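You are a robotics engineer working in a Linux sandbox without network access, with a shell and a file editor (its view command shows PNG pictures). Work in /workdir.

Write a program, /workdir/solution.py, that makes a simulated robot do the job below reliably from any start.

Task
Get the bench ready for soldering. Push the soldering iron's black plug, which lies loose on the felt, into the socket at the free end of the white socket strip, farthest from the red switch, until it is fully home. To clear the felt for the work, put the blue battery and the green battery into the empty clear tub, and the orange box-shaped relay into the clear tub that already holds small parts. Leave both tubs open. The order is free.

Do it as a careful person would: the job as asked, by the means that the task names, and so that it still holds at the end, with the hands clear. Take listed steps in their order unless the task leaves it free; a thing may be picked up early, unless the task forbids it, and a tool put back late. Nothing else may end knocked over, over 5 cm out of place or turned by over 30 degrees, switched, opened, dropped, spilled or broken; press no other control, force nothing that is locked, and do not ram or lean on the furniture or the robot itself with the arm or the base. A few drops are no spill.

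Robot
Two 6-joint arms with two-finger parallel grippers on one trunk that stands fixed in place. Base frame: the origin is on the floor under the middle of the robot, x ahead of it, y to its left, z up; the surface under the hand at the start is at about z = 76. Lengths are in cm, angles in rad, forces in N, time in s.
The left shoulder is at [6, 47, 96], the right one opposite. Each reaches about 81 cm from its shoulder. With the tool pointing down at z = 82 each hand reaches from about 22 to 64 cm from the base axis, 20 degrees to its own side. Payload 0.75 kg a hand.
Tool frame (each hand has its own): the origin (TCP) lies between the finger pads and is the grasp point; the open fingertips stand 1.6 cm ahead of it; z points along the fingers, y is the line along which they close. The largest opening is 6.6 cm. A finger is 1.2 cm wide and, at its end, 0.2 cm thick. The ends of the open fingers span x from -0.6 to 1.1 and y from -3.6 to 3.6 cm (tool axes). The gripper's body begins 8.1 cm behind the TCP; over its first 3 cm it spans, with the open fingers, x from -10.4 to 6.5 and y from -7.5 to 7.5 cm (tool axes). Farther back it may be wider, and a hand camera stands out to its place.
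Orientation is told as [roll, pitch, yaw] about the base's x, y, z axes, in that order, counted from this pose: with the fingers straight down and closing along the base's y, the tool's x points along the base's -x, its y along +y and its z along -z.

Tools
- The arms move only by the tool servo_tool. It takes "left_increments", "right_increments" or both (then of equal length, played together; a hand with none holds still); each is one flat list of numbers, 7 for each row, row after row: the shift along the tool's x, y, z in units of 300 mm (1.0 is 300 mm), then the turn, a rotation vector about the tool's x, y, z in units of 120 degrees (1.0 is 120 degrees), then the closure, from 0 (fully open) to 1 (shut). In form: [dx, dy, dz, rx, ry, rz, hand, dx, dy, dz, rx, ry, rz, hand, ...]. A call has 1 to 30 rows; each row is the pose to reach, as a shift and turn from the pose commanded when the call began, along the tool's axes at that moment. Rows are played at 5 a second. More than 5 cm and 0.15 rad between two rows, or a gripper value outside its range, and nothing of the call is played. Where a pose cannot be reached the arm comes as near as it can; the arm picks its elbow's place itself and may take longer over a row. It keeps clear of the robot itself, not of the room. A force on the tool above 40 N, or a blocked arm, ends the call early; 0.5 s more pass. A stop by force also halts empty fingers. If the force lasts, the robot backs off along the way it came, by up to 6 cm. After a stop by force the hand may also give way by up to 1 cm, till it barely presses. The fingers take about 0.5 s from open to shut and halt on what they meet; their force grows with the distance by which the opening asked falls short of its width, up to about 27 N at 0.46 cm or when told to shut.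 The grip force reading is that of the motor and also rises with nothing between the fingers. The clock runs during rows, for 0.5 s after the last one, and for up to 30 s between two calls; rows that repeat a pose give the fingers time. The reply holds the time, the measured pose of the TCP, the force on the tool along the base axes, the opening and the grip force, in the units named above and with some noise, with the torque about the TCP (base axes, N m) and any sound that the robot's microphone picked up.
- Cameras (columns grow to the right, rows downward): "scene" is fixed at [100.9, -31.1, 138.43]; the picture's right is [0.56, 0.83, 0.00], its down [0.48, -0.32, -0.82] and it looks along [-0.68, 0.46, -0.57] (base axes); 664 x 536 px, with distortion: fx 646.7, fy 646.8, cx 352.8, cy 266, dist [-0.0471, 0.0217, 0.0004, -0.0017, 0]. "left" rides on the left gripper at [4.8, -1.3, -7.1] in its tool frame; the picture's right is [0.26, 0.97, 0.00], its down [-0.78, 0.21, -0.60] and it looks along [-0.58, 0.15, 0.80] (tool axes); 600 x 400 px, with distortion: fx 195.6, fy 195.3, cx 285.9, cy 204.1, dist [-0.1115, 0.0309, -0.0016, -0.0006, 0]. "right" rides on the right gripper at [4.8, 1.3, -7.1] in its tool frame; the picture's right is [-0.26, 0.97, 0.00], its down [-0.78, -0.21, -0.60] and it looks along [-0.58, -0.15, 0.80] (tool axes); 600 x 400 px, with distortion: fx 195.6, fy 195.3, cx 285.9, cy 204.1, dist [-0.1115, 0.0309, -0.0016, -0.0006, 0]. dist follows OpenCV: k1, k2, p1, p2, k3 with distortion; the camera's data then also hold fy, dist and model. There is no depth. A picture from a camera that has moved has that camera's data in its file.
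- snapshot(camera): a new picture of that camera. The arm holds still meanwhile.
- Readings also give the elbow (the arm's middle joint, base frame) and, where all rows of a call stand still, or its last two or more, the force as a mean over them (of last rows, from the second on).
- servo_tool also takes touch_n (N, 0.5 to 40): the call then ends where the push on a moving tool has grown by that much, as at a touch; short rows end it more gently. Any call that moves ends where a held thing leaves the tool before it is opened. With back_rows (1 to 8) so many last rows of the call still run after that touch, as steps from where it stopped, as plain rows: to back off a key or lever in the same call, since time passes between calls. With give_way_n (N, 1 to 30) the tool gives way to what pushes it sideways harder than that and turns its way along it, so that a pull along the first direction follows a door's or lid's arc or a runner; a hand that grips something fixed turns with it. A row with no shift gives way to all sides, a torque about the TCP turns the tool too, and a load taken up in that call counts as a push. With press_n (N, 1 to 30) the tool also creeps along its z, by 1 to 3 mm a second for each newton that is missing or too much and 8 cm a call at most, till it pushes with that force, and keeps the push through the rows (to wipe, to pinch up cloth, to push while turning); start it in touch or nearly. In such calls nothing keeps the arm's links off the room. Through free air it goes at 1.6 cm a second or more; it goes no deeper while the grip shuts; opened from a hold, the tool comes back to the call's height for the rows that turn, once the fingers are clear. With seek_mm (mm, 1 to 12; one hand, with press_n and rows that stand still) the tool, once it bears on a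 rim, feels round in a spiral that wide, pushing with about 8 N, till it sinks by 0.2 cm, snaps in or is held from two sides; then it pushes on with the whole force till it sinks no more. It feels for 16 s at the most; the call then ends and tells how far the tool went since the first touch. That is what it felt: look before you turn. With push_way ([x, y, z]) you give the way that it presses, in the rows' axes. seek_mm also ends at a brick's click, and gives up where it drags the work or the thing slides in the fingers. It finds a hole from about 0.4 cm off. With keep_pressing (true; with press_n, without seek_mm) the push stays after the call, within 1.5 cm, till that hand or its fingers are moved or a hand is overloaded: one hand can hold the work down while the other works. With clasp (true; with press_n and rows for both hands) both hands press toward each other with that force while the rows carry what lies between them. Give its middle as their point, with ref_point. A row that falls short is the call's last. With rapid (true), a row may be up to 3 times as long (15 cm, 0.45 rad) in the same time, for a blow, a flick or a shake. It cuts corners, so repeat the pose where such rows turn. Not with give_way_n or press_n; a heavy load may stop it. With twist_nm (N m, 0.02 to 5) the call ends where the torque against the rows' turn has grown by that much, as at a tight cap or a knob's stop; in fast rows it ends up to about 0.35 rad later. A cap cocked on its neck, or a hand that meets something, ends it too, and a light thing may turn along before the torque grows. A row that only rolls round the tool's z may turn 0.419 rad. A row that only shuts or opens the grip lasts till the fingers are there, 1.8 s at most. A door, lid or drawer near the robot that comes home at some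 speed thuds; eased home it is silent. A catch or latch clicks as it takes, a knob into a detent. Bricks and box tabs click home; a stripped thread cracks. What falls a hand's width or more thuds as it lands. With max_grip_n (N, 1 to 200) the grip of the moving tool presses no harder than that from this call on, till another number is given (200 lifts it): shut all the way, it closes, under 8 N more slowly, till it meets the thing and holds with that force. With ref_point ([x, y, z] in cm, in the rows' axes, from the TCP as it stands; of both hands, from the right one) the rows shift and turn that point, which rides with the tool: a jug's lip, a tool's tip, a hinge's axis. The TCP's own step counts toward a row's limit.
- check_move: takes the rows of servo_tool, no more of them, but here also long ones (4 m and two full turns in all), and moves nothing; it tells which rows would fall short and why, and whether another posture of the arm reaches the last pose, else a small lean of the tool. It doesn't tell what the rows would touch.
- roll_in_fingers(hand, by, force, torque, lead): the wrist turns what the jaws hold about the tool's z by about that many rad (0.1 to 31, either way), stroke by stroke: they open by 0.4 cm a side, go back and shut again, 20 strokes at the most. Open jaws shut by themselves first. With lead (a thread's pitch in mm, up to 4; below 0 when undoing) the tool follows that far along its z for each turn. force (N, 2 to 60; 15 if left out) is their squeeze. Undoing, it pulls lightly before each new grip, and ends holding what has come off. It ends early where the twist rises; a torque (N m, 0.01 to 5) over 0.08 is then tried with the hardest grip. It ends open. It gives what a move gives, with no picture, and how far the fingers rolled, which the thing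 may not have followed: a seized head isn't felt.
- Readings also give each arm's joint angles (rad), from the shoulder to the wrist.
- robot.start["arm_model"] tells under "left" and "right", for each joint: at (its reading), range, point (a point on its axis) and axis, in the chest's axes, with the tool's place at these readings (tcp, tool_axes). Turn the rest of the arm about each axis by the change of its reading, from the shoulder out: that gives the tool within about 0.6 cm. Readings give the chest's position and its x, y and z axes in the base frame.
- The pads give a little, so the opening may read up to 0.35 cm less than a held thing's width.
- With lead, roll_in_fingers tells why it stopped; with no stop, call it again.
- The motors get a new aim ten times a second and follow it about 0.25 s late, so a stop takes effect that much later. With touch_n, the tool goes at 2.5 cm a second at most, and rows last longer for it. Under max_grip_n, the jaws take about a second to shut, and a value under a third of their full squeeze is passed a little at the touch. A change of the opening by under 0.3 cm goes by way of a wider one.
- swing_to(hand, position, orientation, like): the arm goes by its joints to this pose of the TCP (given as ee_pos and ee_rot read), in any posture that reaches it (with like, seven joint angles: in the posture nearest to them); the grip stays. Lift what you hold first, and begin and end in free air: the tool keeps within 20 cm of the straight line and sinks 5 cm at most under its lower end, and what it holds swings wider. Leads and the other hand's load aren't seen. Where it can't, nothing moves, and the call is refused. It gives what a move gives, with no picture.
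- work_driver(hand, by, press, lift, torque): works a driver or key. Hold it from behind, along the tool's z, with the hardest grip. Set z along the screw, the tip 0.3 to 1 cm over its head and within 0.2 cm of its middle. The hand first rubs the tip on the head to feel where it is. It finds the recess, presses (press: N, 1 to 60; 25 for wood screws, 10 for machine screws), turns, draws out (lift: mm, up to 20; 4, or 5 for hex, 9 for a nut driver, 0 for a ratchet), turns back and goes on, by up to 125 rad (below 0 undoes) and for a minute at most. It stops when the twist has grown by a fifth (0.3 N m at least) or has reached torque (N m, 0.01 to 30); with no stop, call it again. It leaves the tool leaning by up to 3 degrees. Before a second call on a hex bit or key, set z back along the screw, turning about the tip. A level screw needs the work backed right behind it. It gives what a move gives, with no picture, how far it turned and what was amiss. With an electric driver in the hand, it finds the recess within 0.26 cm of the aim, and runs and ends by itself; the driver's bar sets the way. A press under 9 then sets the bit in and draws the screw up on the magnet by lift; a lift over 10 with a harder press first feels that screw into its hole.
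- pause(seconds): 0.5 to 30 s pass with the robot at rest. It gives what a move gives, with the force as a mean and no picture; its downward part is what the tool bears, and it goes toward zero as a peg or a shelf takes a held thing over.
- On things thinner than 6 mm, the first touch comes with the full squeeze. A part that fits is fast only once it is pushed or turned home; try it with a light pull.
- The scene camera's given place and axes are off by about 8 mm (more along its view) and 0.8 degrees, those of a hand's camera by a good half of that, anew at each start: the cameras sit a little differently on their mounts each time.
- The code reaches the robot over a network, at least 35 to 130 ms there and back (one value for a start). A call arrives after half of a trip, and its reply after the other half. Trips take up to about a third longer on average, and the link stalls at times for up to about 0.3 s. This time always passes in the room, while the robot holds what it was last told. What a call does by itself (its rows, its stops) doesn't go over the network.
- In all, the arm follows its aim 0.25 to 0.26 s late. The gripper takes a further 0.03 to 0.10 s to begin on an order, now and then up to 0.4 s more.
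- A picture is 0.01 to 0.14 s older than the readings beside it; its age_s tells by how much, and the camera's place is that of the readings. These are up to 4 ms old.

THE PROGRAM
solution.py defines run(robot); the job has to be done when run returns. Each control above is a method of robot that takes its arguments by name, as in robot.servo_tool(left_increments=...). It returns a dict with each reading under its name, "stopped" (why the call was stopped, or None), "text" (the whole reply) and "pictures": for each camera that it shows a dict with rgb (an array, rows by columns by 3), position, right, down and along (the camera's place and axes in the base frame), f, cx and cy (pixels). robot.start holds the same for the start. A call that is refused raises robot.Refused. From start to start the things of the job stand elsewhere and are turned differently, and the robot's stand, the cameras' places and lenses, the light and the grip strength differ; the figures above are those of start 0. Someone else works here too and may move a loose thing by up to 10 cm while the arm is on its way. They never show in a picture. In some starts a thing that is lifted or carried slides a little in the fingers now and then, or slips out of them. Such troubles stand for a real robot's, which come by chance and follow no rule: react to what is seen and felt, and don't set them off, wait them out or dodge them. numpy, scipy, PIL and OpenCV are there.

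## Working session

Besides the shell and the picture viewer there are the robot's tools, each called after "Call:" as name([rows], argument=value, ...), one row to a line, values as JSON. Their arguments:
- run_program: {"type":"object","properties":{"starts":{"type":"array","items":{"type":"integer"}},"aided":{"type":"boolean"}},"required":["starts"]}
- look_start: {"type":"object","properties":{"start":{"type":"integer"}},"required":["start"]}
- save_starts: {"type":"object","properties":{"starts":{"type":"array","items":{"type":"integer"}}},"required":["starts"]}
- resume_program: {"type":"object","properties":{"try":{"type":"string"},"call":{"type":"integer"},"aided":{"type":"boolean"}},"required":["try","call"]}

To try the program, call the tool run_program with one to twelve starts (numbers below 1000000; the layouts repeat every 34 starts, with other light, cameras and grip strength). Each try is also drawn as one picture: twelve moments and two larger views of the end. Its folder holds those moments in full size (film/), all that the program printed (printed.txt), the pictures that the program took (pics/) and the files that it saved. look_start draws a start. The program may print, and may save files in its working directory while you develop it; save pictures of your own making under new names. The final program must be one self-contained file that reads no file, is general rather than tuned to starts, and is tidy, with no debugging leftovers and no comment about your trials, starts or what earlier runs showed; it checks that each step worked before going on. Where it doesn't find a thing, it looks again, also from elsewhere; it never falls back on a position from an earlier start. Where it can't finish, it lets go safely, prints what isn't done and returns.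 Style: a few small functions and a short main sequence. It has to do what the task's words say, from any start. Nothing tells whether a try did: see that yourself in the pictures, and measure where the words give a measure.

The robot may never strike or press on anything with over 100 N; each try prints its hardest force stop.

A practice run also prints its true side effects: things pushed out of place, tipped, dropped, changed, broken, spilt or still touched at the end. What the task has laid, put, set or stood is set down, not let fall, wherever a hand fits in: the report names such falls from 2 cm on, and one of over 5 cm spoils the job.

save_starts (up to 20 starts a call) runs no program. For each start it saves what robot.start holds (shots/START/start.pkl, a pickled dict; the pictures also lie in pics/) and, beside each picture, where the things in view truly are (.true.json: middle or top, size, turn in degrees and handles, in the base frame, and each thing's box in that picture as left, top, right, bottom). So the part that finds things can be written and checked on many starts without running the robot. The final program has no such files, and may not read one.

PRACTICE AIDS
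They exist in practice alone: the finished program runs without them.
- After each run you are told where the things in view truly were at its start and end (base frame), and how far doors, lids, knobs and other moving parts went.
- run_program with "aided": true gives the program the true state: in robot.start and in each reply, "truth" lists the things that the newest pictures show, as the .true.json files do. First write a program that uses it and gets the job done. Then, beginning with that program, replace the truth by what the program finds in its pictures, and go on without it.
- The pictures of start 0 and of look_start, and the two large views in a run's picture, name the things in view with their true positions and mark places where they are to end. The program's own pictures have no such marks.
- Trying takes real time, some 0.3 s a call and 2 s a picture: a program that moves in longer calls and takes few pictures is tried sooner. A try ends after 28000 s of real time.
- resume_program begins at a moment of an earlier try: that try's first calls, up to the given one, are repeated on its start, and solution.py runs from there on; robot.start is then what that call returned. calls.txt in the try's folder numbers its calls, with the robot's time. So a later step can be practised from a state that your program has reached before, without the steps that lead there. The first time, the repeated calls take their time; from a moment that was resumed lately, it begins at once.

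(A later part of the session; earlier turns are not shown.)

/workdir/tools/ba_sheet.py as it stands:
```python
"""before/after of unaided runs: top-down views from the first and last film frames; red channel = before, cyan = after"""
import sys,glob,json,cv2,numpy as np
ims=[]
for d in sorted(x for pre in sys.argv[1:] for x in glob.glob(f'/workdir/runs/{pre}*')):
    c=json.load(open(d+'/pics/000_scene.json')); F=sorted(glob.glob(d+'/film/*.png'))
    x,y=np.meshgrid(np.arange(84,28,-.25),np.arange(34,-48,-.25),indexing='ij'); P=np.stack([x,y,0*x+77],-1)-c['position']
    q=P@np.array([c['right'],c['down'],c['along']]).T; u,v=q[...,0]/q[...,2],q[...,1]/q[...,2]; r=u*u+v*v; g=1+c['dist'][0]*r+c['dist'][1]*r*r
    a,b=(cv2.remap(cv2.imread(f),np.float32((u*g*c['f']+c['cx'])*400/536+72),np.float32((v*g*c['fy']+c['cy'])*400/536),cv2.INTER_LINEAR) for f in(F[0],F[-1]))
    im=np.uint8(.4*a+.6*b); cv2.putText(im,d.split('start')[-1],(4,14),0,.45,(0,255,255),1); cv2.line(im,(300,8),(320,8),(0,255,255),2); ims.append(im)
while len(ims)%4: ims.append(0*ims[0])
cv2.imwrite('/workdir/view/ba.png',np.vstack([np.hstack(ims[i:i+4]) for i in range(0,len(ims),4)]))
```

Call:
run_program(starts=[1032,1033,1034,1035,1036,1037,1038,1039,1040,1041,1042])

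```text
start 1032: the program ran to its end; ended at 406 s after 284 calls; force stops 0; side effects: none; picture: runs/031_start1032/film.png
truly, at the start (base frame, cm): soldering iron plug middle [47.1, 0.7, 78.1], turned 74.0 degrees; socket middle [65.0, 19.0, 79.6], turned 90.0 degrees; penlight battery middle [39.3, -1.8, 76.7], turned -69.0 degrees; lidded spare tub middle [35.4, 12.7, 78.7], turned 37.0 degrees; penlight battery middle [52.1, 24.0, 76.7], turned 83.0 degrees; orange power relay middle [47.6, -21.8, 77.0], turned 26.0 degrees; clear parts tub middle [49.0, -11.0, 78.8], turned 90.0 degrees; small yellow transformer middle [46.4, -10.2, 77.0], turned 55.0 degrees; blue relay middle [49.1, -11.1, 78.3], turned -128.0 degrees; black capacitor middle [47.3, -13.3, 77.0], turned -145.0 degrees; dark green capacitor middle [47.1, -8.5, 77.0], turned 90.0 degrees; pale yellow disc capacitor middle [48.5, -8.9, 77.6], turned 109.0 degrees; dark purple capacitor middle [48.1, -10.8, 77.0], turned 140.0 degrees; dark grey inductor middle [48.7, -8.8, 76.9], turned 90.0 degrees; black transistor middle [49.0, -13.8, 76.6], turned 140.0 degrees; long black capacitor middle [49.9, -11.5, 77.0], turned 142.0 degrees
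truly, at the end (base frame, cm): soldering iron plug middle [65.8, 19.0, 80.4], turned 90.0 degrees; socket middle [65.0, 19.0, 79.6], turned 90.0 degrees; penlight battery middle [35.6, 12.5, 77.1], turned -41.0 degrees; lidded spare tub middle [35.5, 12.6, 78.7], turned 37.0 degrees; penlight battery middle [35.3, 12.8, 78.4], turned 60.0 degrees; orange power relay middle [49.1, -9.8, 80.0], turned -171.0 degrees; clear parts tub middle [49.0, -11.0, 78.8], turned 90.0 degrees; cross screwdriver middle [35.0, -45.0, 77.5], turned 90.0 degrees; fume fan middle [44.0, 64.5, 95.9], turned 0.0 degrees; fume fan cord middle [52.9, 47.1, 77.0]; black capacitor middle [47.4, -13.3, 77.0], turned -145.0 degrees; steel tweezers middle [59.2, -35.5, 76.4], turned 90.0 degrees; black transistor middle [49.0, -13.7, 76.6], turned 140.0 degrees; tweezers leg middle [59.8, -36.4, 76.4], turned to -0.0 degrees (shut 0.0, open 5.0); grey box fuse middle [50.2, -14.0, 76.6], turned 70.0 degrees; fume fan plug middle [64.2, 36.6, 80.4], turned -90.0 degrees
truly, parts that move: fume fan vanes turns from 0 (shut) to 180 (open) degrees: -0 at the start, -0 to -0 on the way, -0 at the end; tweezers leg turns from 0 (shut) to 5 (open) degrees: -0 at the start, -0 to -0 on the way, -0 at the end; fume fan speed dial turns from 0 (shut) to 120 (open) degrees: 0 at the start, 0 to 0 on the way, 0 at the end; bottom right parts cabinet drawer slides from 0 (shut) to 125 (open) mm: 0 at the start, 0 to 0 on the way, 0 at the end; bench mains switch turns from -12 (shut) to 12 (open) degrees: -12 at the start, -12 to -12 on the way, -12 at the end; multimeter dial turns from 0 (shut) to 180 (open) degrees: 0 at the start, 0 to 0 on the way, 0 at the end; third right parts cabinet drawer slides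 from 0 (shut) to 125 (open) mm: 0 at the start, 0 to 0 on the way, 0 at the end; second right parts cabinet drawer slides from 0 (shut) to 125 (open) mm: 0 at the start, 0 to 0 on the way, 0 at the end
The bench is ready.

start 1033: the program ran to its end; ended at 446 s after 305 calls; force stops 0; side effects: none; picture: runs/031_start1033/film.png
truly, at the start (base frame, cm): soldering iron plug middle [48.4, 1.6, 78.1], turned -7.0 degrees; socket middle [65.0, 19.0, 79.6], turned 90.0 degrees; penlight battery middle [39.7, -6.3, 76.7], turned -157.0 degrees; lidded spare tub middle [39.8, 23.3, 78.7], turned -100.0 degrees; penlight battery middle [57.1, 20.8, 76.7], turned 117.0 degrees; orange power relay middle [50.4, -22.8, 77.0], turned -159.0 degrees; clear parts tub middle [49.0, -11.0, 78.8], turned 90.0 degrees; small yellow transformer middle [46.4, -10.2, 77.0], turned 55.0 degrees; blue relay middle [49.1, -11.1, 78.3], turned -128.0 degrees; dark green capacitor middle [47.1, -8.5, 77.0], turned 90.0 degrees; pale yellow disc capacitor middle [48.5, -8.9, 77.6], turned 109.0 degrees; black capacitor middle [47.3, -13.3, 77.0], turned -145.0 degrees; dark purple capacitor middle [48.1, -10.8, 77.0], turned 140.0 degrees; dark grey inductor middle [48.7, -8.8, 76.9], turned 90.0 degrees; black transistor middle [49.0, -13.8, 76.6], turned 140.0 degrees; long black capacitor middle [49.9, -11.5, 77.0], turned 142.0 degrees
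truly, at the end (base frame, cm): soldering iron plug middle [65.8, 19.0, 80.4], turned 90.0 degrees; socket middle [65.0, 19.0, 79.6], turned 90.0 degrees; penlight battery middle [39.9, 23.5, 77.1], turned 140.0 degrees; lidded spare tub middle [39.8, 23.3, 78.7], turned -100.0 degrees; penlight battery middle [41.1, 24.0, 78.1], turned -140.0 degrees; orange power relay middle [49.5, -11.6, 80.1], turned 10.0 degrees; clear parts tub middle [49.1, -10.9, 78.8], turned 90.0 degrees; fume fan vanes middle [44.0, 60.3, 102.5], turned to -0.0 degrees (shut 0.0, open 180.0); cross screwdriver middle [35.0, -45.0, 77.5], turned 90.0 degrees; fume fan speed dial middle [44.0, 57.5, 80.7], turned to 0.0 degrees (shut 0.0, open 120.0); fume fan middle [44.0, 64.5, 95.9], turned 0.0 degrees; third right parts cabinet drawer middle [11.5, 70.9, 102.2], slid to 0.0 (shut 0.0, open 12.5); second right parts cabinet drawer middle [11.5, 70.9, 109.5], slid to 0.0 (shut 0.0, open 12.5); fume fan cord middle [52.9, 47.1, 77.0]; bottom right parts cabinet drawer middle [11.5, 70.9, 94.9], slid to 0.0 (shut 0.0, open 12.5); black capacitor middle [47.4, -13.3, 77.0], turned -145.0 degrees
truly, parts that move: fume fan vanes turns from 0 (shut) to 180 (open) degrees: -0 at the start, -0 to -0 on the way, -0 at the end; tweezers leg turns from 0 (shut) to 5 (open) degrees: -0 at the start, -0 to -0 on the way, -0 at the end; fume fan speed dial turns from 0 (shut) to 120 (open) degrees: 0 at the start, 0 to 0 on the way, 0 at the end; third right parts cabinet drawer slides from 0 (shut) to 125 (open) mm: 0 at the start, 0 to 0 on the way, 0 at the end; second right parts cabinet drawer slides from 0 (shut) to 125 (open) mm: 0 at the start, 0 to 0 on the way, 0 at the end; bottom right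 parts cabinet drawer slides from 0 (shut) to 125 (open) mm: 0 at the start, 0 to 0 on the way, 0 at the end; bench mains switch turns from -12 (shut) to 12 (open) degrees: -12 at the start, -12 to -12 on the way, -12 at the end; multimeter dial turns from 0 (shut) to 180 (open) degrees: 0 at the start, 0 to 0 on the way, 0 at the end
The bench is ready.

start 1034: the program ran to its end; ended at 384 s after 283 calls; force stops 0; side effects: none; picture: runs/031_start1034/film.png
truly, at the start (base frame, cm): soldering iron plug middle [49.3, -1.9, 78.0], turned 10.0 degrees; socket middle [65.0, 19.0, 79.6], turned 90.0 degrees; penlight battery middle [34.4, -5.0, 76.7], turned 92.0 degrees; lidded spare tub middle [40.4, 14.9, 78.7], turned 103.0 degrees; penlight battery middle [54.7, 14.4, 76.7], turned -30.0 degrees; orange power relay middle [33.8, -15.1, 77.0], turned 150.0 degrees; clear parts tub middle [49.0, -11.0, 78.8], turned 90.0 degrees; small yellow transformer middle [46.4, -10.2, 77.0], turned 55.0 degrees; blue relay middle [49.1, -11.1, 78.3], turned -128.0 degrees; dark green capacitor middle [47.1, -8.5, 77.0], turned 90.0 degrees; pale yellow disc capacitor middle [48.5, -8.9, 77.6], turned 109.0 degrees; black capacitor middle [47.3, -13.3, 77.0], turned -145.0 degrees; dark purple capacitor middle [48.1, -10.8, 77.0], turned 140.0 degrees; dark grey inductor middle [48.7, -8.8, 76.9], turned 90.0 degrees; long black capacitor middle [49.9, -11.5, 77.0], turned 142.0 degrees; black transistor middle [49.0, -13.8, 76.6], turned 140.0 degrees
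truly, at the end (base frame, cm): soldering iron plug middle [65.8, 19.0, 80.4], turned 90.0 degrees; socket middle [65.0, 19.0, 79.6], turned 90.0 degrees; penlight battery middle [41.4, 13.8, 77.1], turned 140.0 degrees; lidded spare tub middle [40.5, 14.8, 78.7], turned 103.0 degrees; penlight battery middle [40.3, 14.8, 78.4], turned -40.0 degrees; orange power relay middle [49.0, -11.5, 80.1], turned 147.0 degrees; clear parts tub middle [49.1, -11.3, 78.8], turned 86.0 degrees; cross screwdriver middle [35.0, -45.0, 77.5], turned 90.0 degrees; fume fan middle [44.0, 64.5, 95.9], turned 0.0 degrees; fume fan cord middle [52.9, 47.1, 77.0]; black transistor middle [48.9, -14.1, 76.6], turned 136.0 degrees; grey box fuse middle [50.1, -14.5, 76.6], turned 66.0 degrees; steel tweezers middle [59.2, -35.5, 76.4], turned 90.0 degrees; blue relay middle [49.2, -11.2, 78.3], turned -131.0 degrees; small yellow transformer middle [46.6, -10.3, 77.0], turned 51.0 degrees; tweezers leg middle [59.8, -36.4, 76.4], turned to -0.0 degrees (shut 0.0, open 5.0)
truly, parts that move: fume fan vanes turns from 0 (shut) to 180 (open) degrees: -0 at the start, -0 to -0 on the way, -0 at the end; tweezers leg turns from 0 (shut) to 5 (open) degrees: -0 at the start, -0 to -0 on the way, -0 at the end; fume fan speed dial turns from 0 (shut) to 120 (open) degrees: 0 at the start, 0 to 0 on the way, 0 at the end; multimeter dial turns from 0 (shut) to 180 (open) degrees: 0 at the start, 0 to 0 on the way, 0 at the end; bench mains switch turns from -12 (shut) to 12 (open) degrees: -12 at the start, -12 to -12 on the way, -12 at the end; third third parts cabinet drawer slides from 0 (shut) to 125 (open) mm: 0 at the start, 0 to 0 on the way, 0 at the end; third right parts cabinet drawer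 slides from 0 (shut) to 125 (open) mm: 0 at the start, 0 to 0 on the way, 0 at the end; bottom right parts cabinet drawer slides from 0 (shut) to 125 (open) mm: 0 at the start, 0 to 0 on the way, 0 at the end
The bench is ready.

start 1035: the program ran to its end; ended at 387 s after 278 calls; force stops 0; side effects: none; picture: runs/031_start1035/film.png
truly, at the start (base frame, cm): soldering iron plug middle [52.2, 2.7, 78.1], turned 121.0 degrees; socket middle [65.0, 19.0, 79.6], turned 90.0 degrees; penlight battery middle [45.0, 0.7, 76.7], turned -58.0 degrees; lidded spare tub middle [43.5, 15.2, 78.7], turned -160.0 degrees; penlight battery middle [52.0, 24.6, 76.7], turned -160.0 degrees; orange power relay middle [40.5, -6.0, 77.0], turned -120.0 degrees; clear parts tub middle [49.0, -11.0, 78.8], turned 90.0 degrees; small yellow transformer middle [46.4, -10.2, 77.0], turned 55.0 degrees; dark green capacitor middle [47.1, -8.5, 77.0], turned 90.0 degrees; pale yellow disc capacitor middle [48.5, -8.9, 77.6], turned 109.0 degrees; blue relay middle [49.1, -11.1, 78.3], turned -128.0 degrees; dark purple capacitor middle [48.1, -10.8, 77.0], turned 140.0 degrees; dark grey inductor middle [48.7, -8.8, 76.9], turned 90.0 degrees; black capacitor middle [47.3, -13.3, 77.0], turned -145.0 degrees; red film capacitor middle [50.1, -8.1, 76.7], turned 160.0 degrees; long black capacitor middle [49.9, -11.5, 77.0], turned 142.0 degrees
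truly, at the end (base frame, cm): soldering iron plug middle [65.8, 19.0, 80.4], turned 90.0 degrees; socket middle [65.0, 19.0, 79.6], turned 90.0 degrees; penlight battery middle [44.4, 14.6, 77.1], turned -41.0 degrees; lidded spare tub middle [43.6, 15.1, 78.7], turned -160.0 degrees; penlight battery middle [43.8, 15.0, 78.4], turned 139.0 degrees; orange power relay middle [49.4, -10.5, 80.1], turned -31.0 degrees; clear parts tub middle [49.0, -11.0, 78.8], turned 90.0 degrees; fume fan vanes middle [44.0, 60.3, 102.5], turned to -0.0 degrees (shut 0.0, open 180.0); cross screwdriver middle [35.0, -45.0, 77.5], turned 90.0 degrees; fume fan speed dial middle [44.0, 57.5, 80.7], turned to 0.0 degrees (shut 0.0, open 120.0); fume fan middle [44.0, 64.5, 95.9], turned 0.0 degrees; third right parts cabinet drawer middle [11.5, 70.9, 102.2], slid to 0.0 (shut 0.0, open 12.5); second right parts cabinet drawer middle [11.5, 70.9, 109.5], slid to 0.0 (shut 0.0, open 12.5); fume fan cord middle [52.9, 47.1, 77.0]; bottom right parts cabinet drawer middle [11.5, 70.9, 94.9], slid to 0.0 (shut 0.0, open 12.5); black capacitor middle [47.4, -13.3, 77.0], turned -145.0 degrees
truly, parts that move: fume fan vanes turns from 0 (shut) to 180 (open) degrees: -0 at the start, -0 to -0 on the way, -0 at the end; tweezers leg turns from 0 (shut) to 5 (open) degrees: -0 at the start, -0 to -0 on the way, -0 at the end; fume fan speed dial turns from 0 (shut) to 120 (open) degrees: 0 at the start, 0 to 0 on the way, 0 at the end; third right parts cabinet drawer slides from 0 (shut) to 125 (open) mm: 0 at the start, 0 to 0 on the way, 0 at the end; second right parts cabinet drawer slides from 0 (shut) to 125 (open) mm: 0 at the start, 0 to 0 on the way, 0 at the end; bottom right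 parts cabinet drawer slides from 0 (shut) to 125 (open) mm: 0 at the start, 0 to 0 on the way, 0 at the end; bench mains switch turns from -12 (shut) to 12 (open) degrees: -12 at the start, -12 to -12 on the way, -12 at the end; multimeter dial turns from 0 (shut) to 180 (open) degrees: 0 at the start, 0 to 0 on the way, 0 at the end
The bench is ready.

start 1036: the program ran to its end; ended at 387 s after 283 calls; force stops 0; side effects: none; picture: runs/031_start1036/film.png
truly, at the start (base frame, cm): soldering iron plug middle [51.0, 2.5, 78.1], turned -117.0 degrees; socket middle [65.0, 19.0, 79.6], turned 90.0 degrees; penlight battery middle [33.9, -4.7, 76.7], turned 10.0 degrees; lidded spare tub middle [40.8, 9.2, 78.7], turned -92.0 degrees; penlight battery middle [56.9, 12.5, 76.7], turned -92.0 degrees; orange power relay middle [52.2, -26.0, 77.0], turned 74.0 degrees; clear parts tub middle [49.0, -11.0, 78.8], turned 90.0 degrees; black capacitor middle [47.3, -13.3, 77.0], turned -145.0 degrees; blue relay middle [49.1, -11.1, 78.3], turned -128.0 degrees; small yellow transformer middle [46.4, -10.2, 77.0], turned 55.0 degrees; dark purple capacitor middle [48.1, -10.8, 77.0], turned 140.0 degrees; black transistor middle [49.0, -13.8, 76.6], turned 140.0 degrees; pale yellow disc capacitor middle [48.5, -8.9, 77.6], turned 109.0 degrees; grey box fuse middle [50.1, -14.0, 76.6], turned 70.0 degrees; long black capacitor middle [49.9, -11.5, 77.0], turned 142.0 degrees; dark grey inductor middle [48.7, -8.8, 76.9], turned 90.0 degrees
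truly, at the end (base frame, cm): soldering iron plug middle [64.2, 19.0, 80.4], turned -90.0 degrees; socket middle [65.0, 19.0, 79.6], turned 90.0 degrees; penlight battery middle [41.0, 9.0, 77.1], turned -41.0 degrees; lidded spare tub middle [40.8, 9.2, 78.7], turned -92.0 degrees; penlight battery middle [40.8, 9.1, 78.4], turned -122.0 degrees; orange power relay middle [49.5, -10.0, 80.0], turned 149.0 degrees; clear parts tub middle [49.1, -11.0, 78.8], turned 90.0 degrees; cross screwdriver middle [35.0, -45.0, 77.5], turned 90.0 degrees; fume fan cord middle [52.9, 47.1, 77.0]; steel tweezers middle [59.2, -35.5, 76.4], turned 90.0 degrees; tweezers leg middle [59.8, -36.4, 76.4], turned to -0.0 degrees (shut 0.0, open 5.0); grey box fuse middle [50.2, -14.0, 76.6], turned 70.0 degrees; small yellow transformer middle [46.5, -10.1, 77.0], turned 55.0 degrees; fume fan plug middle [64.2, 36.6, 80.4], turned -90.0 degrees; black flux brush middle [56.9, -22.8, 76.4], turned 93.0 degrees; long black capacitor middle [50.0, -11.3, 77.0], turned 142.0 degrees
truly, parts that move: fume fan vanes turns from 0 (shut) to 180 (open) degrees: -0 at the start, -0 to -0 on the way, -0 at the end; tweezers leg turns from 0 (shut) to 5 (open) degrees: -0 at the start, -0 to -0 on the way, -0 at the end; fume fan speed dial turns from 0 (shut) to 120 (open) degrees: 0 at the start, 0 to 0 on the way, 0 at the end; bench mains switch turns from -12 (shut) to 12 (open) degrees: -12 at the start, -12 to -12 on the way, -12 at the end; multimeter dial turns from 0 (shut) to 180 (open) degrees: 0 at the start, 0 to 0 on the way, 0 at the end; third right parts cabinet drawer slides from 0 (shut) to 125 (open) mm: 0 at the start, 0 to 0 on the way, 0 at the end; bottom right parts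 cabinet drawer slides from 0 (shut) to 125 (open) mm: 0 at the start, 0 to 0 on the way, 0 at the end
The bench is ready.

start 1037: the program ran to its end; ended at 400 s after 279 calls; force stops 0; side effects: none; picture: runs/031_start1037/film.png
truly, at the start (base frame, cm): soldering iron plug middle [59.3, 8.2, 78.1], turned 98.0 degrees; socket middle [65.0, 19.0, 79.6], turned 90.0 degrees; penlight battery middle [34.7, 11.3, 76.7], turned 131.0 degrees; lidded spare tub middle [37.5, 24.8, 78.7], turned 14.0 degrees; penlight battery middle [52.8, 24.0, 76.7], turned 14.0 degrees; orange power relay middle [34.8, -13.5, 77.0], turned -114.0 degrees; clear parts tub middle [49.0, -11.0, 78.8], turned 90.0 degrees; small yellow transformer middle [46.4, -10.2, 77.0], turned 55.0 degrees; blue relay middle [49.1, -11.1, 78.3], turned -128.0 degrees; dark green capacitor middle [47.1, -8.5, 77.0], turned 90.0 degrees; pale yellow disc capacitor middle [48.5, -8.9, 77.6], turned 109.0 degrees; black capacitor middle [47.3, -13.3, 77.0], turned -145.0 degrees; dark purple capacitor middle [48.1, -10.8, 77.0], turned 140.0 degrees; dark grey inductor middle [48.7, -8.8, 76.9], turned 90.0 degrees; long black capacitor middle [49.9, -11.5, 77.0], turned 142.0 degrees; black transistor middle [49.0, -13.8, 76.6], turned 140.0 degrees
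truly, at the end (base frame, cm): soldering iron plug middle [65.8, 19.0, 80.4], turned 90.0 degrees; socket middle [65.0, 19.0, 79.6], turned 90.0 degrees; penlight battery middle [37.9, 24.4, 77.1], turned 140.0 degrees; lidded spare tub middle [37.6, 24.7, 78.7], turned 14.0 degrees; penlight battery middle [37.9, 24.6, 78.4], turned 40.0 degrees; orange power relay middle [48.6, -11.0, 80.0], turned -48.0 degrees; clear parts tub middle [49.1, -11.0, 78.8], turned 90.0 degrees; fume fan vanes middle [44.0, 60.3, 102.5], turned to -0.0 degrees (shut 0.0, open 180.0); cross screwdriver middle [35.0, -45.0, 77.5], turned 90.0 degrees; fume fan speed dial middle [44.0, 57.5, 80.7], turned to 0.0 degrees (shut 0.0, open 120.0); fume fan middle [44.0, 64.5, 95.9], turned 0.0 degrees; third right parts cabinet drawer middle [11.5, 70.9, 102.2], slid to 0.0 (shut 0.0, open 12.5); second right parts cabinet drawer middle [11.5, 70.9, 109.5], slid to 0.0 (shut 0.0, open 12.5); fume fan cord middle [52.9, 47.1, 77.0]; black capacitor middle [47.4, -13.3, 77.0], turned -145.0 degrees; steel tweezers middle [59.2, -35.5, 76.4], turned 90.0 degrees
truly, parts that move: fume fan vanes turns from 0 (shut) to 180 (open) degrees: -0 at the start, -0 to -0 on the way, -0 at the end; tweezers leg turns from 0 (shut) to 5 (open) degrees: -0 at the start, -0 to -0 on the way, -0 at the end; fume fan speed dial turns from 0 (shut) to 120 (open) degrees: 0 at the start, 0 to 0 on the way, 0 at the end; third right parts cabinet drawer slides from 0 (shut) to 125 (open) mm: 0 at the start, 0 to 0 on the way, 0 at the end; second right parts cabinet drawer slides from 0 (shut) to 125 (open) mm: 0 at the start, 0 to 0 on the way, 0 at the end; bottom right parts cabinet drawer slides from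 0 (shut) to 125 (open) mm: 0 at the start, 0 to 0 on the way, 0 at the end; bench mains switch turns from -12 (shut) to 12 (open) degrees: -12 at the start, -12 to -12 on the way, -12 at the end; multimeter dial turns from 0 (shut) to 180 (open) degrees: 0 at the start, 0 to 0 on the way, 0 at the end
The bench is ready.

start 1038: the program ran to its end; ended at 505 s after 337 calls; force stops 0; side effects: none; picture: runs/031_start1038/film.png
truly, at the start (base frame, cm): soldering iron plug middle [58.6, 6.2, 77.9], turned -23.0 degrees; socket middle [65.0, 19.0, 79.6], turned 90.0 degrees; penlight battery middle [34.6, 12.7, 76.7], turned 84.0 degrees; lidded spare tub middle [43.4, 20.3, 78.7], turned 102.0 degrees; penlight battery middle [53.4, 19.9, 76.7], turned 150.0 degrees; orange power relay middle [38.1, -25.9, 77.0], turned 38.0 degrees; clear parts tub middle [49.0, -11.0, 78.8], turned 90.0 degrees; small yellow transformer middle [46.4, -10.2, 77.0], turned 55.0 degrees; blue relay middle [49.1, -11.1, 78.3], turned -128.0 degrees; black capacitor middle [47.3, -13.3, 77.0], turned -145.0 degrees; dark green capacitor middle [47.1, -8.5, 77.0], turned 90.0 degrees; pale yellow disc capacitor middle [48.5, -8.9, 77.6], turned 109.0 degrees; dark purple capacitor middle [48.1, -10.8, 77.0], turned 140.0 degrees; long black capacitor middle [49.9, -11.5, 77.0], turned 142.0 degrees; red film capacitor middle [50.1, -8.1, 76.7], turned 160.0 degrees; small black capacitor middle [50.9, -11.8, 76.9], turned 86.0 degrees
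truly, at the end (base frame, cm): soldering iron plug middle [65.8, 19.0, 80.4], turned 90.0 degrees; socket middle [65.0, 19.0, 79.6], turned 90.0 degrees; penlight battery middle [43.2, 20.6, 77.1], turned 140.0 degrees; lidded spare tub middle [43.4, 20.3, 78.7], turned 102.0 degrees; penlight battery middle [42.2, 19.3, 77.9], turned -144.0 degrees; orange power relay middle [48.9, -10.7, 80.1], turned 129.0 degrees; clear parts tub middle [49.1, -10.9, 78.8], turned 90.0 degrees; fume fan vanes middle [44.0, 60.3, 102.5], turned to -0.0 degrees (shut 0.0, open 180.0); cross screwdriver middle [35.0, -45.0, 77.5], turned 90.0 degrees; fume fan speed dial middle [44.0, 57.5, 80.7], turned to 0.0 degrees (shut 0.0, open 120.0); fume fan middle [44.0, 64.5, 95.9], turned 0.0 degrees; third right parts cabinet drawer middle [11.5, 70.9, 102.2], slid to 0.0 (shut 0.0, open 12.5); fume fan cord middle [52.9, 47.1, 77.0]; bottom right parts cabinet drawer middle [11.5, 70.9, 94.9], slid to 0.0 (shut 0.0, open 12.5); black capacitor middle [47.4, -13.3, 77.0], turned -145.0 degrees; steel tweezers middle [59.2, -35.5, 76.4], turned 90.0 degrees
truly, parts that move: fume fan vanes turns from 0 (shut) to 180 (open) degrees: -0 at the start, -0 to -0 on the way, -0 at the end; tweezers leg turns from 0 (shut) to 5 (open) degrees: -0 at the start, -0 to -0 on the way, -0 at the end; fume fan speed dial turns from 0 (shut) to 120 (open) degrees: 0 at the start, 0 to 0 on the way, 0 at the end; third right parts cabinet drawer slides from 0 (shut) to 125 (open) mm: 0 at the start, 0 to 0 on the way, 0 at the end; bench mains switch turns from -12 (shut) to 12 (open) degrees: -12 at the start, -12 to -12 on the way, -12 at the end; multimeter dial turns from 0 (shut) to 180 (open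) degrees: 0 at the start, 0 to 0 on the way, 0 at the end; bottom right parts cabinet drawer slides from 0 (shut) to 125 (open) mm: 0 at the start, 0 to 0 on the way, 0 at the end
The bench is ready.

start 1039: the program ran to its end; ended at 402 s after 294 calls; force stops 0; side effects: none; picture: runs/031_start1039/film.png
truly, at the start (base frame, cm): soldering iron plug middle [53.1, 9.2, 78.1], turned 83.0 degrees; socket middle [65.0, 19.0, 79.6], turned 90.0 degrees; penlight battery middle [33.3, -6.3, 76.7], turned 121.0 degrees; lidded spare tub middle [41.2, 9.9, 78.7], turned 152.0 degrees; penlight battery middle [51.1, 2.3, 76.7], turned -69.0 degrees; orange power relay middle [38.9, -6.9, 77.0], turned 152.0 degrees; clear parts tub middle [49.0, -11.0, 78.8], turned 90.0 degrees; dark green capacitor middle [47.1, -8.5, 77.0], turned 90.0 degrees; small yellow transformer middle [46.4, -10.1, 77.0], turned 55.0 degrees; pale yellow disc capacitor middle [48.5, -8.9, 77.6], turned 109.0 degrees; blue relay middle [49.1, -11.1, 78.3], turned -128.0 degrees; dark grey inductor middle [48.7, -8.8, 76.9], turned 90.0 degrees; black capacitor middle [47.3, -13.3, 77.0], turned -145.0 degrees; dark purple capacitor middle [48.1, -10.8, 77.0], turned 140.0 degrees; red film capacitor middle [50.1, -8.1, 76.7], turned 160.0 degrees; long black capacitor middle [49.9, -11.5, 77.0], turned 142.0 degrees
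truly, at the end (base frame, cm): soldering iron plug middle [65.8, 19.0, 80.4], turned 90.0 degrees; socket middle [65.0, 19.0, 79.6], turned 90.0 degrees; penlight battery middle [42.0, 9.3, 77.1], turned 139.0 degrees; lidded spare tub middle [41.2, 9.9, 78.7], turned 152.0 degrees; penlight battery middle [40.4, 8.6, 78.0], turned -116.0 degrees; orange power relay middle [49.6, -10.2, 80.1], turned 129.0 degrees; clear parts tub middle [49.0, -11.0, 78.8], turned 90.0 degrees; fume fan vanes middle [44.0, 60.3, 102.5], turned to -0.0 degrees (shut 0.0, open 180.0); cross screwdriver middle [35.0, -45.0, 77.5], turned 90.0 degrees; fume fan speed dial middle [44.0, 57.5, 80.7], turned to 0.0 degrees (shut 0.0, open 120.0); fume fan middle [44.0, 64.5, 95.9], turned 0.0 degrees; third right parts cabinet drawer middle [11.5, 70.9, 102.2], slid to 0.0 (shut 0.0, open 12.5); fume fan cord middle [52.8, 47.1, 77.0]; second right parts cabinet drawer middle [11.5, 70.9, 109.5], slid to 0.0 (shut 0.0, open 12.5); bottom right parts cabinet drawer middle [11.5, 70.9, 94.9], slid to 0.0 (shut 0.0, open 12.5); black capacitor middle [47.4, -13.3, 77.0], turned -145.0 degrees
truly, parts that move: fume fan vanes turns from 0 (shut) to 180 (open) degrees: -0 at the start, -0 to -0 on the way, -0 at the end; fume fan speed dial turns from 0 (shut) to 120 (open) degrees: 0 at the start, 0 to 0 on the way, 0 at the end; tweezers leg turns from 0 (shut) to 5 (open) degrees: -0 at the start, -0 to -0 on the way, -0 at the end; third right parts cabinet drawer slides from 0 (shut) to 125 (open) mm: 0 at the start, 0 to 0 on the way, 0 at the end; second right parts cabinet drawer slides from 0 (shut) to 125 (open) mm: 0 at the start, 0 to 0 on the way, 0 at the end; bottom right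 parts cabinet drawer slides from 0 (shut) to 125 (open) mm: 0 at the start, 0 to 0 on the way, 0 at the end; bench mains switch turns from -12 (shut) to 12 (open) degrees: -12 at the start, -12 to -12 on the way, -12 at the end; multimeter dial turns from 0 (shut) to 180 (open) degrees: 0 at the start, 0 to 0 on the way, 0 at the end
The bench is ready.

start 1040: the program ran to its end; ended at 481 s after 337 calls; force stops 0; side effects: none; picture: runs/031_start1040/film.png
truly, at the start (base frame, cm): soldering iron plug middle [58.6, 5.5, 78.1], turned -62.0 degrees; socket middle [65.0, 19.0, 79.6], turned 90.0 degrees; penlight battery middle [37.7, 5.0, 76.7], turned -127.0 degrees; lidded spare tub middle [44.9, 26.0, 78.7], turned -179.0 degrees; penlight battery middle [50.5, 12.8, 76.7], turned 179.0 degrees; orange power relay middle [47.1, -28.2, 77.0], turned -119.0 degrees; clear parts tub middle [49.0, -11.0, 78.8], turned 90.0 degrees; small yellow transformer middle [46.4, -10.2, 77.0], turned 55.0 degrees; blue relay middle [49.1, -11.1, 78.3], turned -128.0 degrees; black capacitor middle [47.3, -13.3, 77.0], turned -145.0 degrees; dark green capacitor middle [47.1, -8.5, 77.0], turned 90.0 degrees; pale yellow disc capacitor middle [48.5, -8.9, 77.6], turned 109.0 degrees; dark purple capacitor middle [48.1, -10.8, 77.0], turned 140.0 degrees; black transistor middle [49.0, -13.8, 76.6], turned 140.0 degrees; long black capacitor middle [49.9, -11.5, 77.0], turned 142.0 degrees; grey box fuse middle [50.1, -14.0, 76.6], turned 70.0 degrees
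truly, at the end (base frame, cm): soldering iron plug middle [64.2, 19.0, 80.4], turned -90.0 degrees; socket middle [65.0, 19.0, 79.6], turned 90.0 degrees; penlight battery middle [45.0, 26.1, 77.1], turned -20.0 degrees; lidded spare tub middle [45.0, 26.0, 78.7], turned -179.0 degrees; penlight battery middle [45.4, 27.5, 78.0], turned 81.0 degrees; orange power relay middle [49.1, -10.3, 80.0], turned -10.0 degrees; clear parts tub middle [49.1, -11.0, 78.8], turned 90.0 degrees; cross screwdriver middle [35.0, -45.0, 77.5], turned 90.0 degrees; fume fan middle [44.0, 64.5, 95.9], turned 0.0 degrees; fume fan cord middle [52.9, 47.1, 77.0]; black capacitor middle [47.4, -13.3, 77.0], turned -145.0 degrees; steel tweezers middle [59.2, -35.5, 76.4], turned 90.0 degrees; black transistor middle [49.0, -13.7, 76.6], turned 140.0 degrees; tweezers leg middle [59.8, -36.4, 76.4], turned to -0.0 degrees (shut 0.0, open 5.0); grey box fuse middle [50.2, -14.0, 76.6], turned 70.0 degrees; small yellow transformer middle [46.5, -10.1, 77.0], turned 55.0 degrees
truly, parts that move: fume fan vanes turns from 0 (shut) to 180 (open) degrees: -0 at the start, -0 to -0 on the way, -0 at the end; tweezers leg turns from 0 (shut) to 5 (open) degrees: -0 at the start, -0 to -0 on the way, -0 at the end; fume fan speed dial turns from 0 (shut) to 120 (open) degrees: 0 at the start, 0 to 0 on the way, 0 at the end; bench mains switch turns from -12 (shut) to 12 (open) degrees: -12 at the start, -12 to -12 on the way, -12 at the end; multimeter dial turns from 0 (shut) to 180 (open) degrees: 0 at the start, 0 to 0 on the way, 0 at the end
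The bench is ready.

start 1041: the program ran to its end; ended at 467 s after 322 calls; force stops 0; side effects: none; picture: runs/031_start1041/film.png
truly, at the start (base frame, cm): soldering iron plug middle [58.5, 8.2, 78.1], turned 151.0 degrees; socket middle [65.0, 19.0, 79.6], turned 90.0 degrees; penlight battery middle [49.5, -0.7, 76.7], turned -169.0 degrees; lidded spare tub middle [34.5, 8.0, 78.7], turned 32.0 degrees; penlight battery middle [57.0, 22.7, 76.7], turned 162.0 degrees; orange power relay middle [32.2, -16.1, 77.0], turned 171.0 degrees; clear parts tub middle [49.0, -11.0, 78.8], turned 90.0 degrees; dark green capacitor middle [47.1, -8.5, 77.0], turned 90.0 degrees; small yellow transformer middle [46.4, -10.1, 77.0], turned 55.0 degrees; pale yellow disc capacitor middle [48.5, -8.9, 77.6], turned 109.0 degrees; blue relay middle [49.1, -11.1, 78.3], turned -128.0 degrees; black capacitor middle [47.3, -13.3, 77.0], turned -145.0 degrees; red film capacitor middle [50.1, -8.1, 76.7], turned 160.0 degrees; dark purple capacitor middle [48.1, -10.8, 77.0], turned 140.0 degrees; fume fan plug middle [64.2, 36.6, 80.4], turned -90.0 degrees; black transistor middle [49.0, -13.8, 76.6], turned 140.0 degrees
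truly, at the end (base frame, cm): soldering iron plug middle [65.8, 19.0, 80.4], turned 90.0 degrees; socket middle [65.0, 19.0, 79.6], turned 90.0 degrees; penlight battery middle [34.8, 8.4, 77.1], turned -118.0 degrees; lidded spare tub middle [34.5, 8.0, 78.7], turned 31.0 degrees; penlight battery middle [35.8, 7.2, 78.0], turned 135.0 degrees; orange power relay middle [49.4, -10.1, 80.0], turned 150.0 degrees; clear parts tub middle [49.1, -10.9, 78.8], turned 90.0 degrees; fume fan vanes middle [44.0, 60.3, 102.5], turned to -0.0 degrees (shut 0.0, open 180.0); cross screwdriver middle [35.0, -45.0, 77.5], turned 90.0 degrees; fume fan speed dial middle [44.0, 57.5, 80.7], turned to 0.0 degrees (shut 0.0, open 120.0); fume fan middle [44.0, 64.5, 95.9], turned 0.0 degrees; third right parts cabinet drawer middle [11.5, 70.9, 102.2], slid to 0.0 (shut 0.0, open 12.5); fume fan cord middle [52.8, 47.1, 77.0]; bottom right parts cabinet drawer middle [11.5, 70.9, 94.9], slid to 0.0 (shut 0.0, open 12.5); black capacitor middle [47.4, -13.3, 77.0], turned -145.0 degrees; steel tweezers middle [59.2, -35.5, 76.4], turned 90.0 degrees
truly, parts that move: fume fan vanes turns from 0 (shut) to 180 (open) degrees: -0 at the start, -0 to -0 on the way, -0 at the end; fume fan speed dial turns from 0 (shut) to 120 (open) degrees: 0 at the start, 0 to 0 on the way, 0 at the end; tweezers leg turns from 0 (shut) to 5 (open) degrees: -0 at the start, -0 to -0 on the way, -0 at the end; third right parts cabinet drawer slides from 0 (shut) to 125 (open) mm: 0 at the start, 0 to 0 on the way, 0 at the end; bottom right parts cabinet drawer slides from 0 (shut) to 125 (open) mm: 0 at the start, 0 to 0 on the way, 0 at the end; bench mains switch turns from -12 (shut) to 12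 (open) degrees: -12 at the start, -12 to -12 on the way, -12 at the end; multimeter dial turns from 0 (shut) to 180 (open) degrees: 0 at the start, 0 to 0 on the way, 0 at the end; second right parts cabinet drawer slides from 0 (shut) to 125 (open) mm: 0 at the start, 0 to 0 on the way, 0 at the end
The bench is ready.

start 1042: the program ran to its end; ended at 414 s after 288 calls; force stops 1, the hardest at 40 N; side effects: none; picture: runs/031_start1042/film.png
truly, at the start (base frame, cm): soldering iron plug middle [51.9, -0.4, 78.1], turned -155.0 degrees; socket middle [65.0, 19.0, 79.6], turned 90.0 degrees; penlight battery middle [47.7, 7.8, 76.7], turned 153.0 degrees; lidded spare tub middle [42.7, 26.3, 78.7], turned 29.0 degrees; penlight battery middle [58.1, 24.9, 76.7], turned -119.0 degrees; orange power relay middle [50.4, -28.1, 77.0], turned 96.0 degrees; clear parts tub middle [49.0, -11.0, 78.8], turned 90.0 degrees; small yellow transformer middle [46.4, -10.2, 77.0], turned 55.0 degrees; blue relay middle [49.1, -11.1, 78.3], turned -128.0 degrees; dark green capacitor middle [47.1, -8.5, 77.0], turned 90.0 degrees; black capacitor middle [47.3, -13.3, 77.0], turned -145.0 degrees; pale yellow disc capacitor middle [48.5, -8.9, 77.6], turned 109.0 degrees; dark purple capacitor middle [48.1, -10.8, 77.0], turned 140.0 degrees; black transistor middle [49.0, -13.8, 76.6], turned 140.0 degrees; long black capacitor middle [49.9, -11.5, 77.0], turned 142.0 degrees; grey box fuse middle [50.1, -14.0, 76.6], turned 70.0 degrees
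truly, at the end (base frame, cm): soldering iron plug middle [64.2, 19.0, 80.4], turned -90.0 degrees; socket middle [65.0, 19.0, 79.6], turned 90.0 degrees; penlight battery middle [43.0, 26.0, 77.1], turned 159.0 degrees; lidded spare tub middle [42.8, 26.2, 78.7], turned 29.0 degrees; penlight battery middle [42.5, 24.8, 78.0], turned 85.0 degrees; orange power relay middle [49.3, -10.4, 80.1], turned 131.0 degrees; clear parts tub middle [49.0, -11.0, 78.8], turned 90.0 degrees; cross screwdriver middle [35.0, -45.0, 77.5], turned 90.0 degrees; fume fan cord middle [52.9, 47.1, 77.0]; black capacitor middle [47.4, -13.3, 77.0], turned -145.0 degrees; steel tweezers middle [59.2, -35.5, 76.4], turned 90.0 degrees; black transistor middle [49.0, -13.8, 76.6], turned 140.0 degrees; tweezers leg middle [59.8, -36.4, 76.4], turned to -0.0 degrees (shut 0.0, open 5.0); grey box fuse middle [50.2, -14.0, 76.6], turned 70.0 degrees; blue relay middle [49.0, -10.9, 78.3], turned -128.0 degrees; small yellow transformer middle [46.4, -10.2, 77.0], turned 55.0 degrees
truly, parts that move: fume fan vanes turns from 0 (shut) to 180 (open) degrees: -0 at the start, -0 to -0 on the way, -0 at the end; tweezers leg turns from 0 (shut) to 5 (open) degrees: -0 at the start, -0 to -0 on the way, -0 at the end; fume fan speed dial turns from 0 (shut) to 120 (open) degrees: 0 at the start, 0 to 0 on the way, 0 at the end; bench mains switch turns from -12 (shut) to 12 (open) degrees: -12 at the start, -12 to -12 on the way, -12 at the end; multimeter dial turns from 0 (shut) to 180 (open) degrees: 0 at the start, 0 to 0 on the way, 0 at the end
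plug: the left arm stopped short: stopped in row 11 (left hand): the force on the tool passed its limit at 40 N (the readings are from after the stop); the commanded pose is now the measured one
The bench is ready.
```

```bash
cd /workdir; python tools/ba_sheet.py 031
```

```text
(no output)
```

View /workdir/view/ba.png

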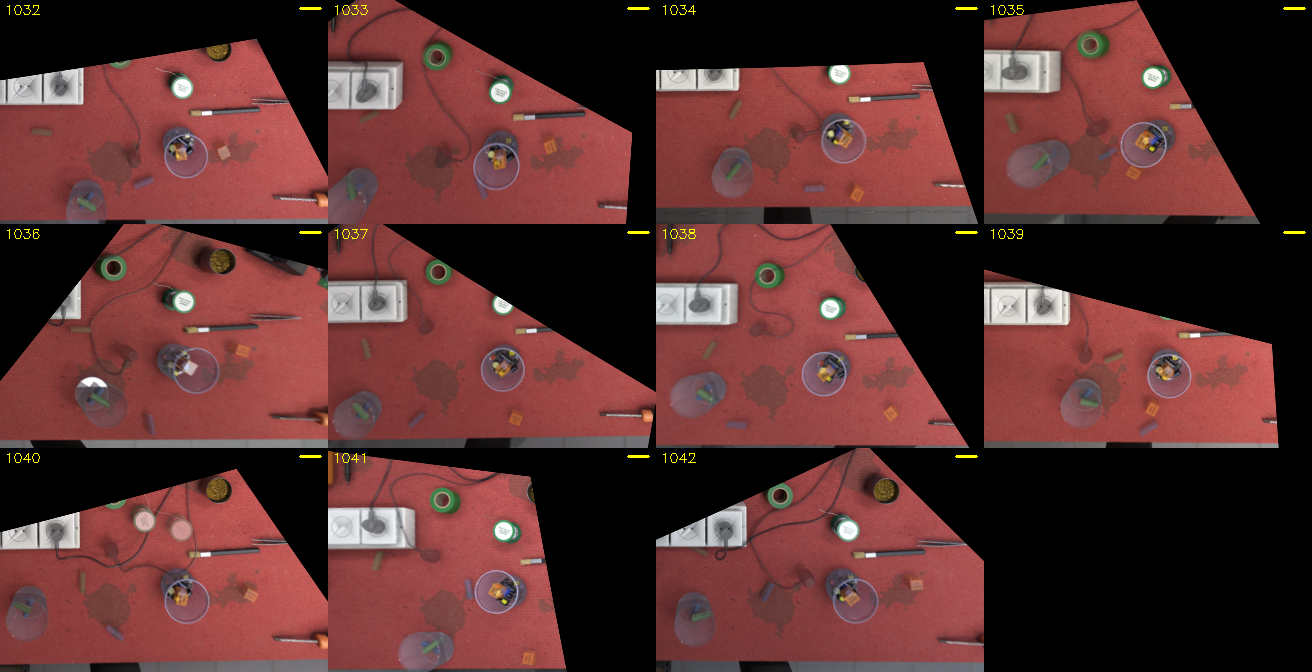

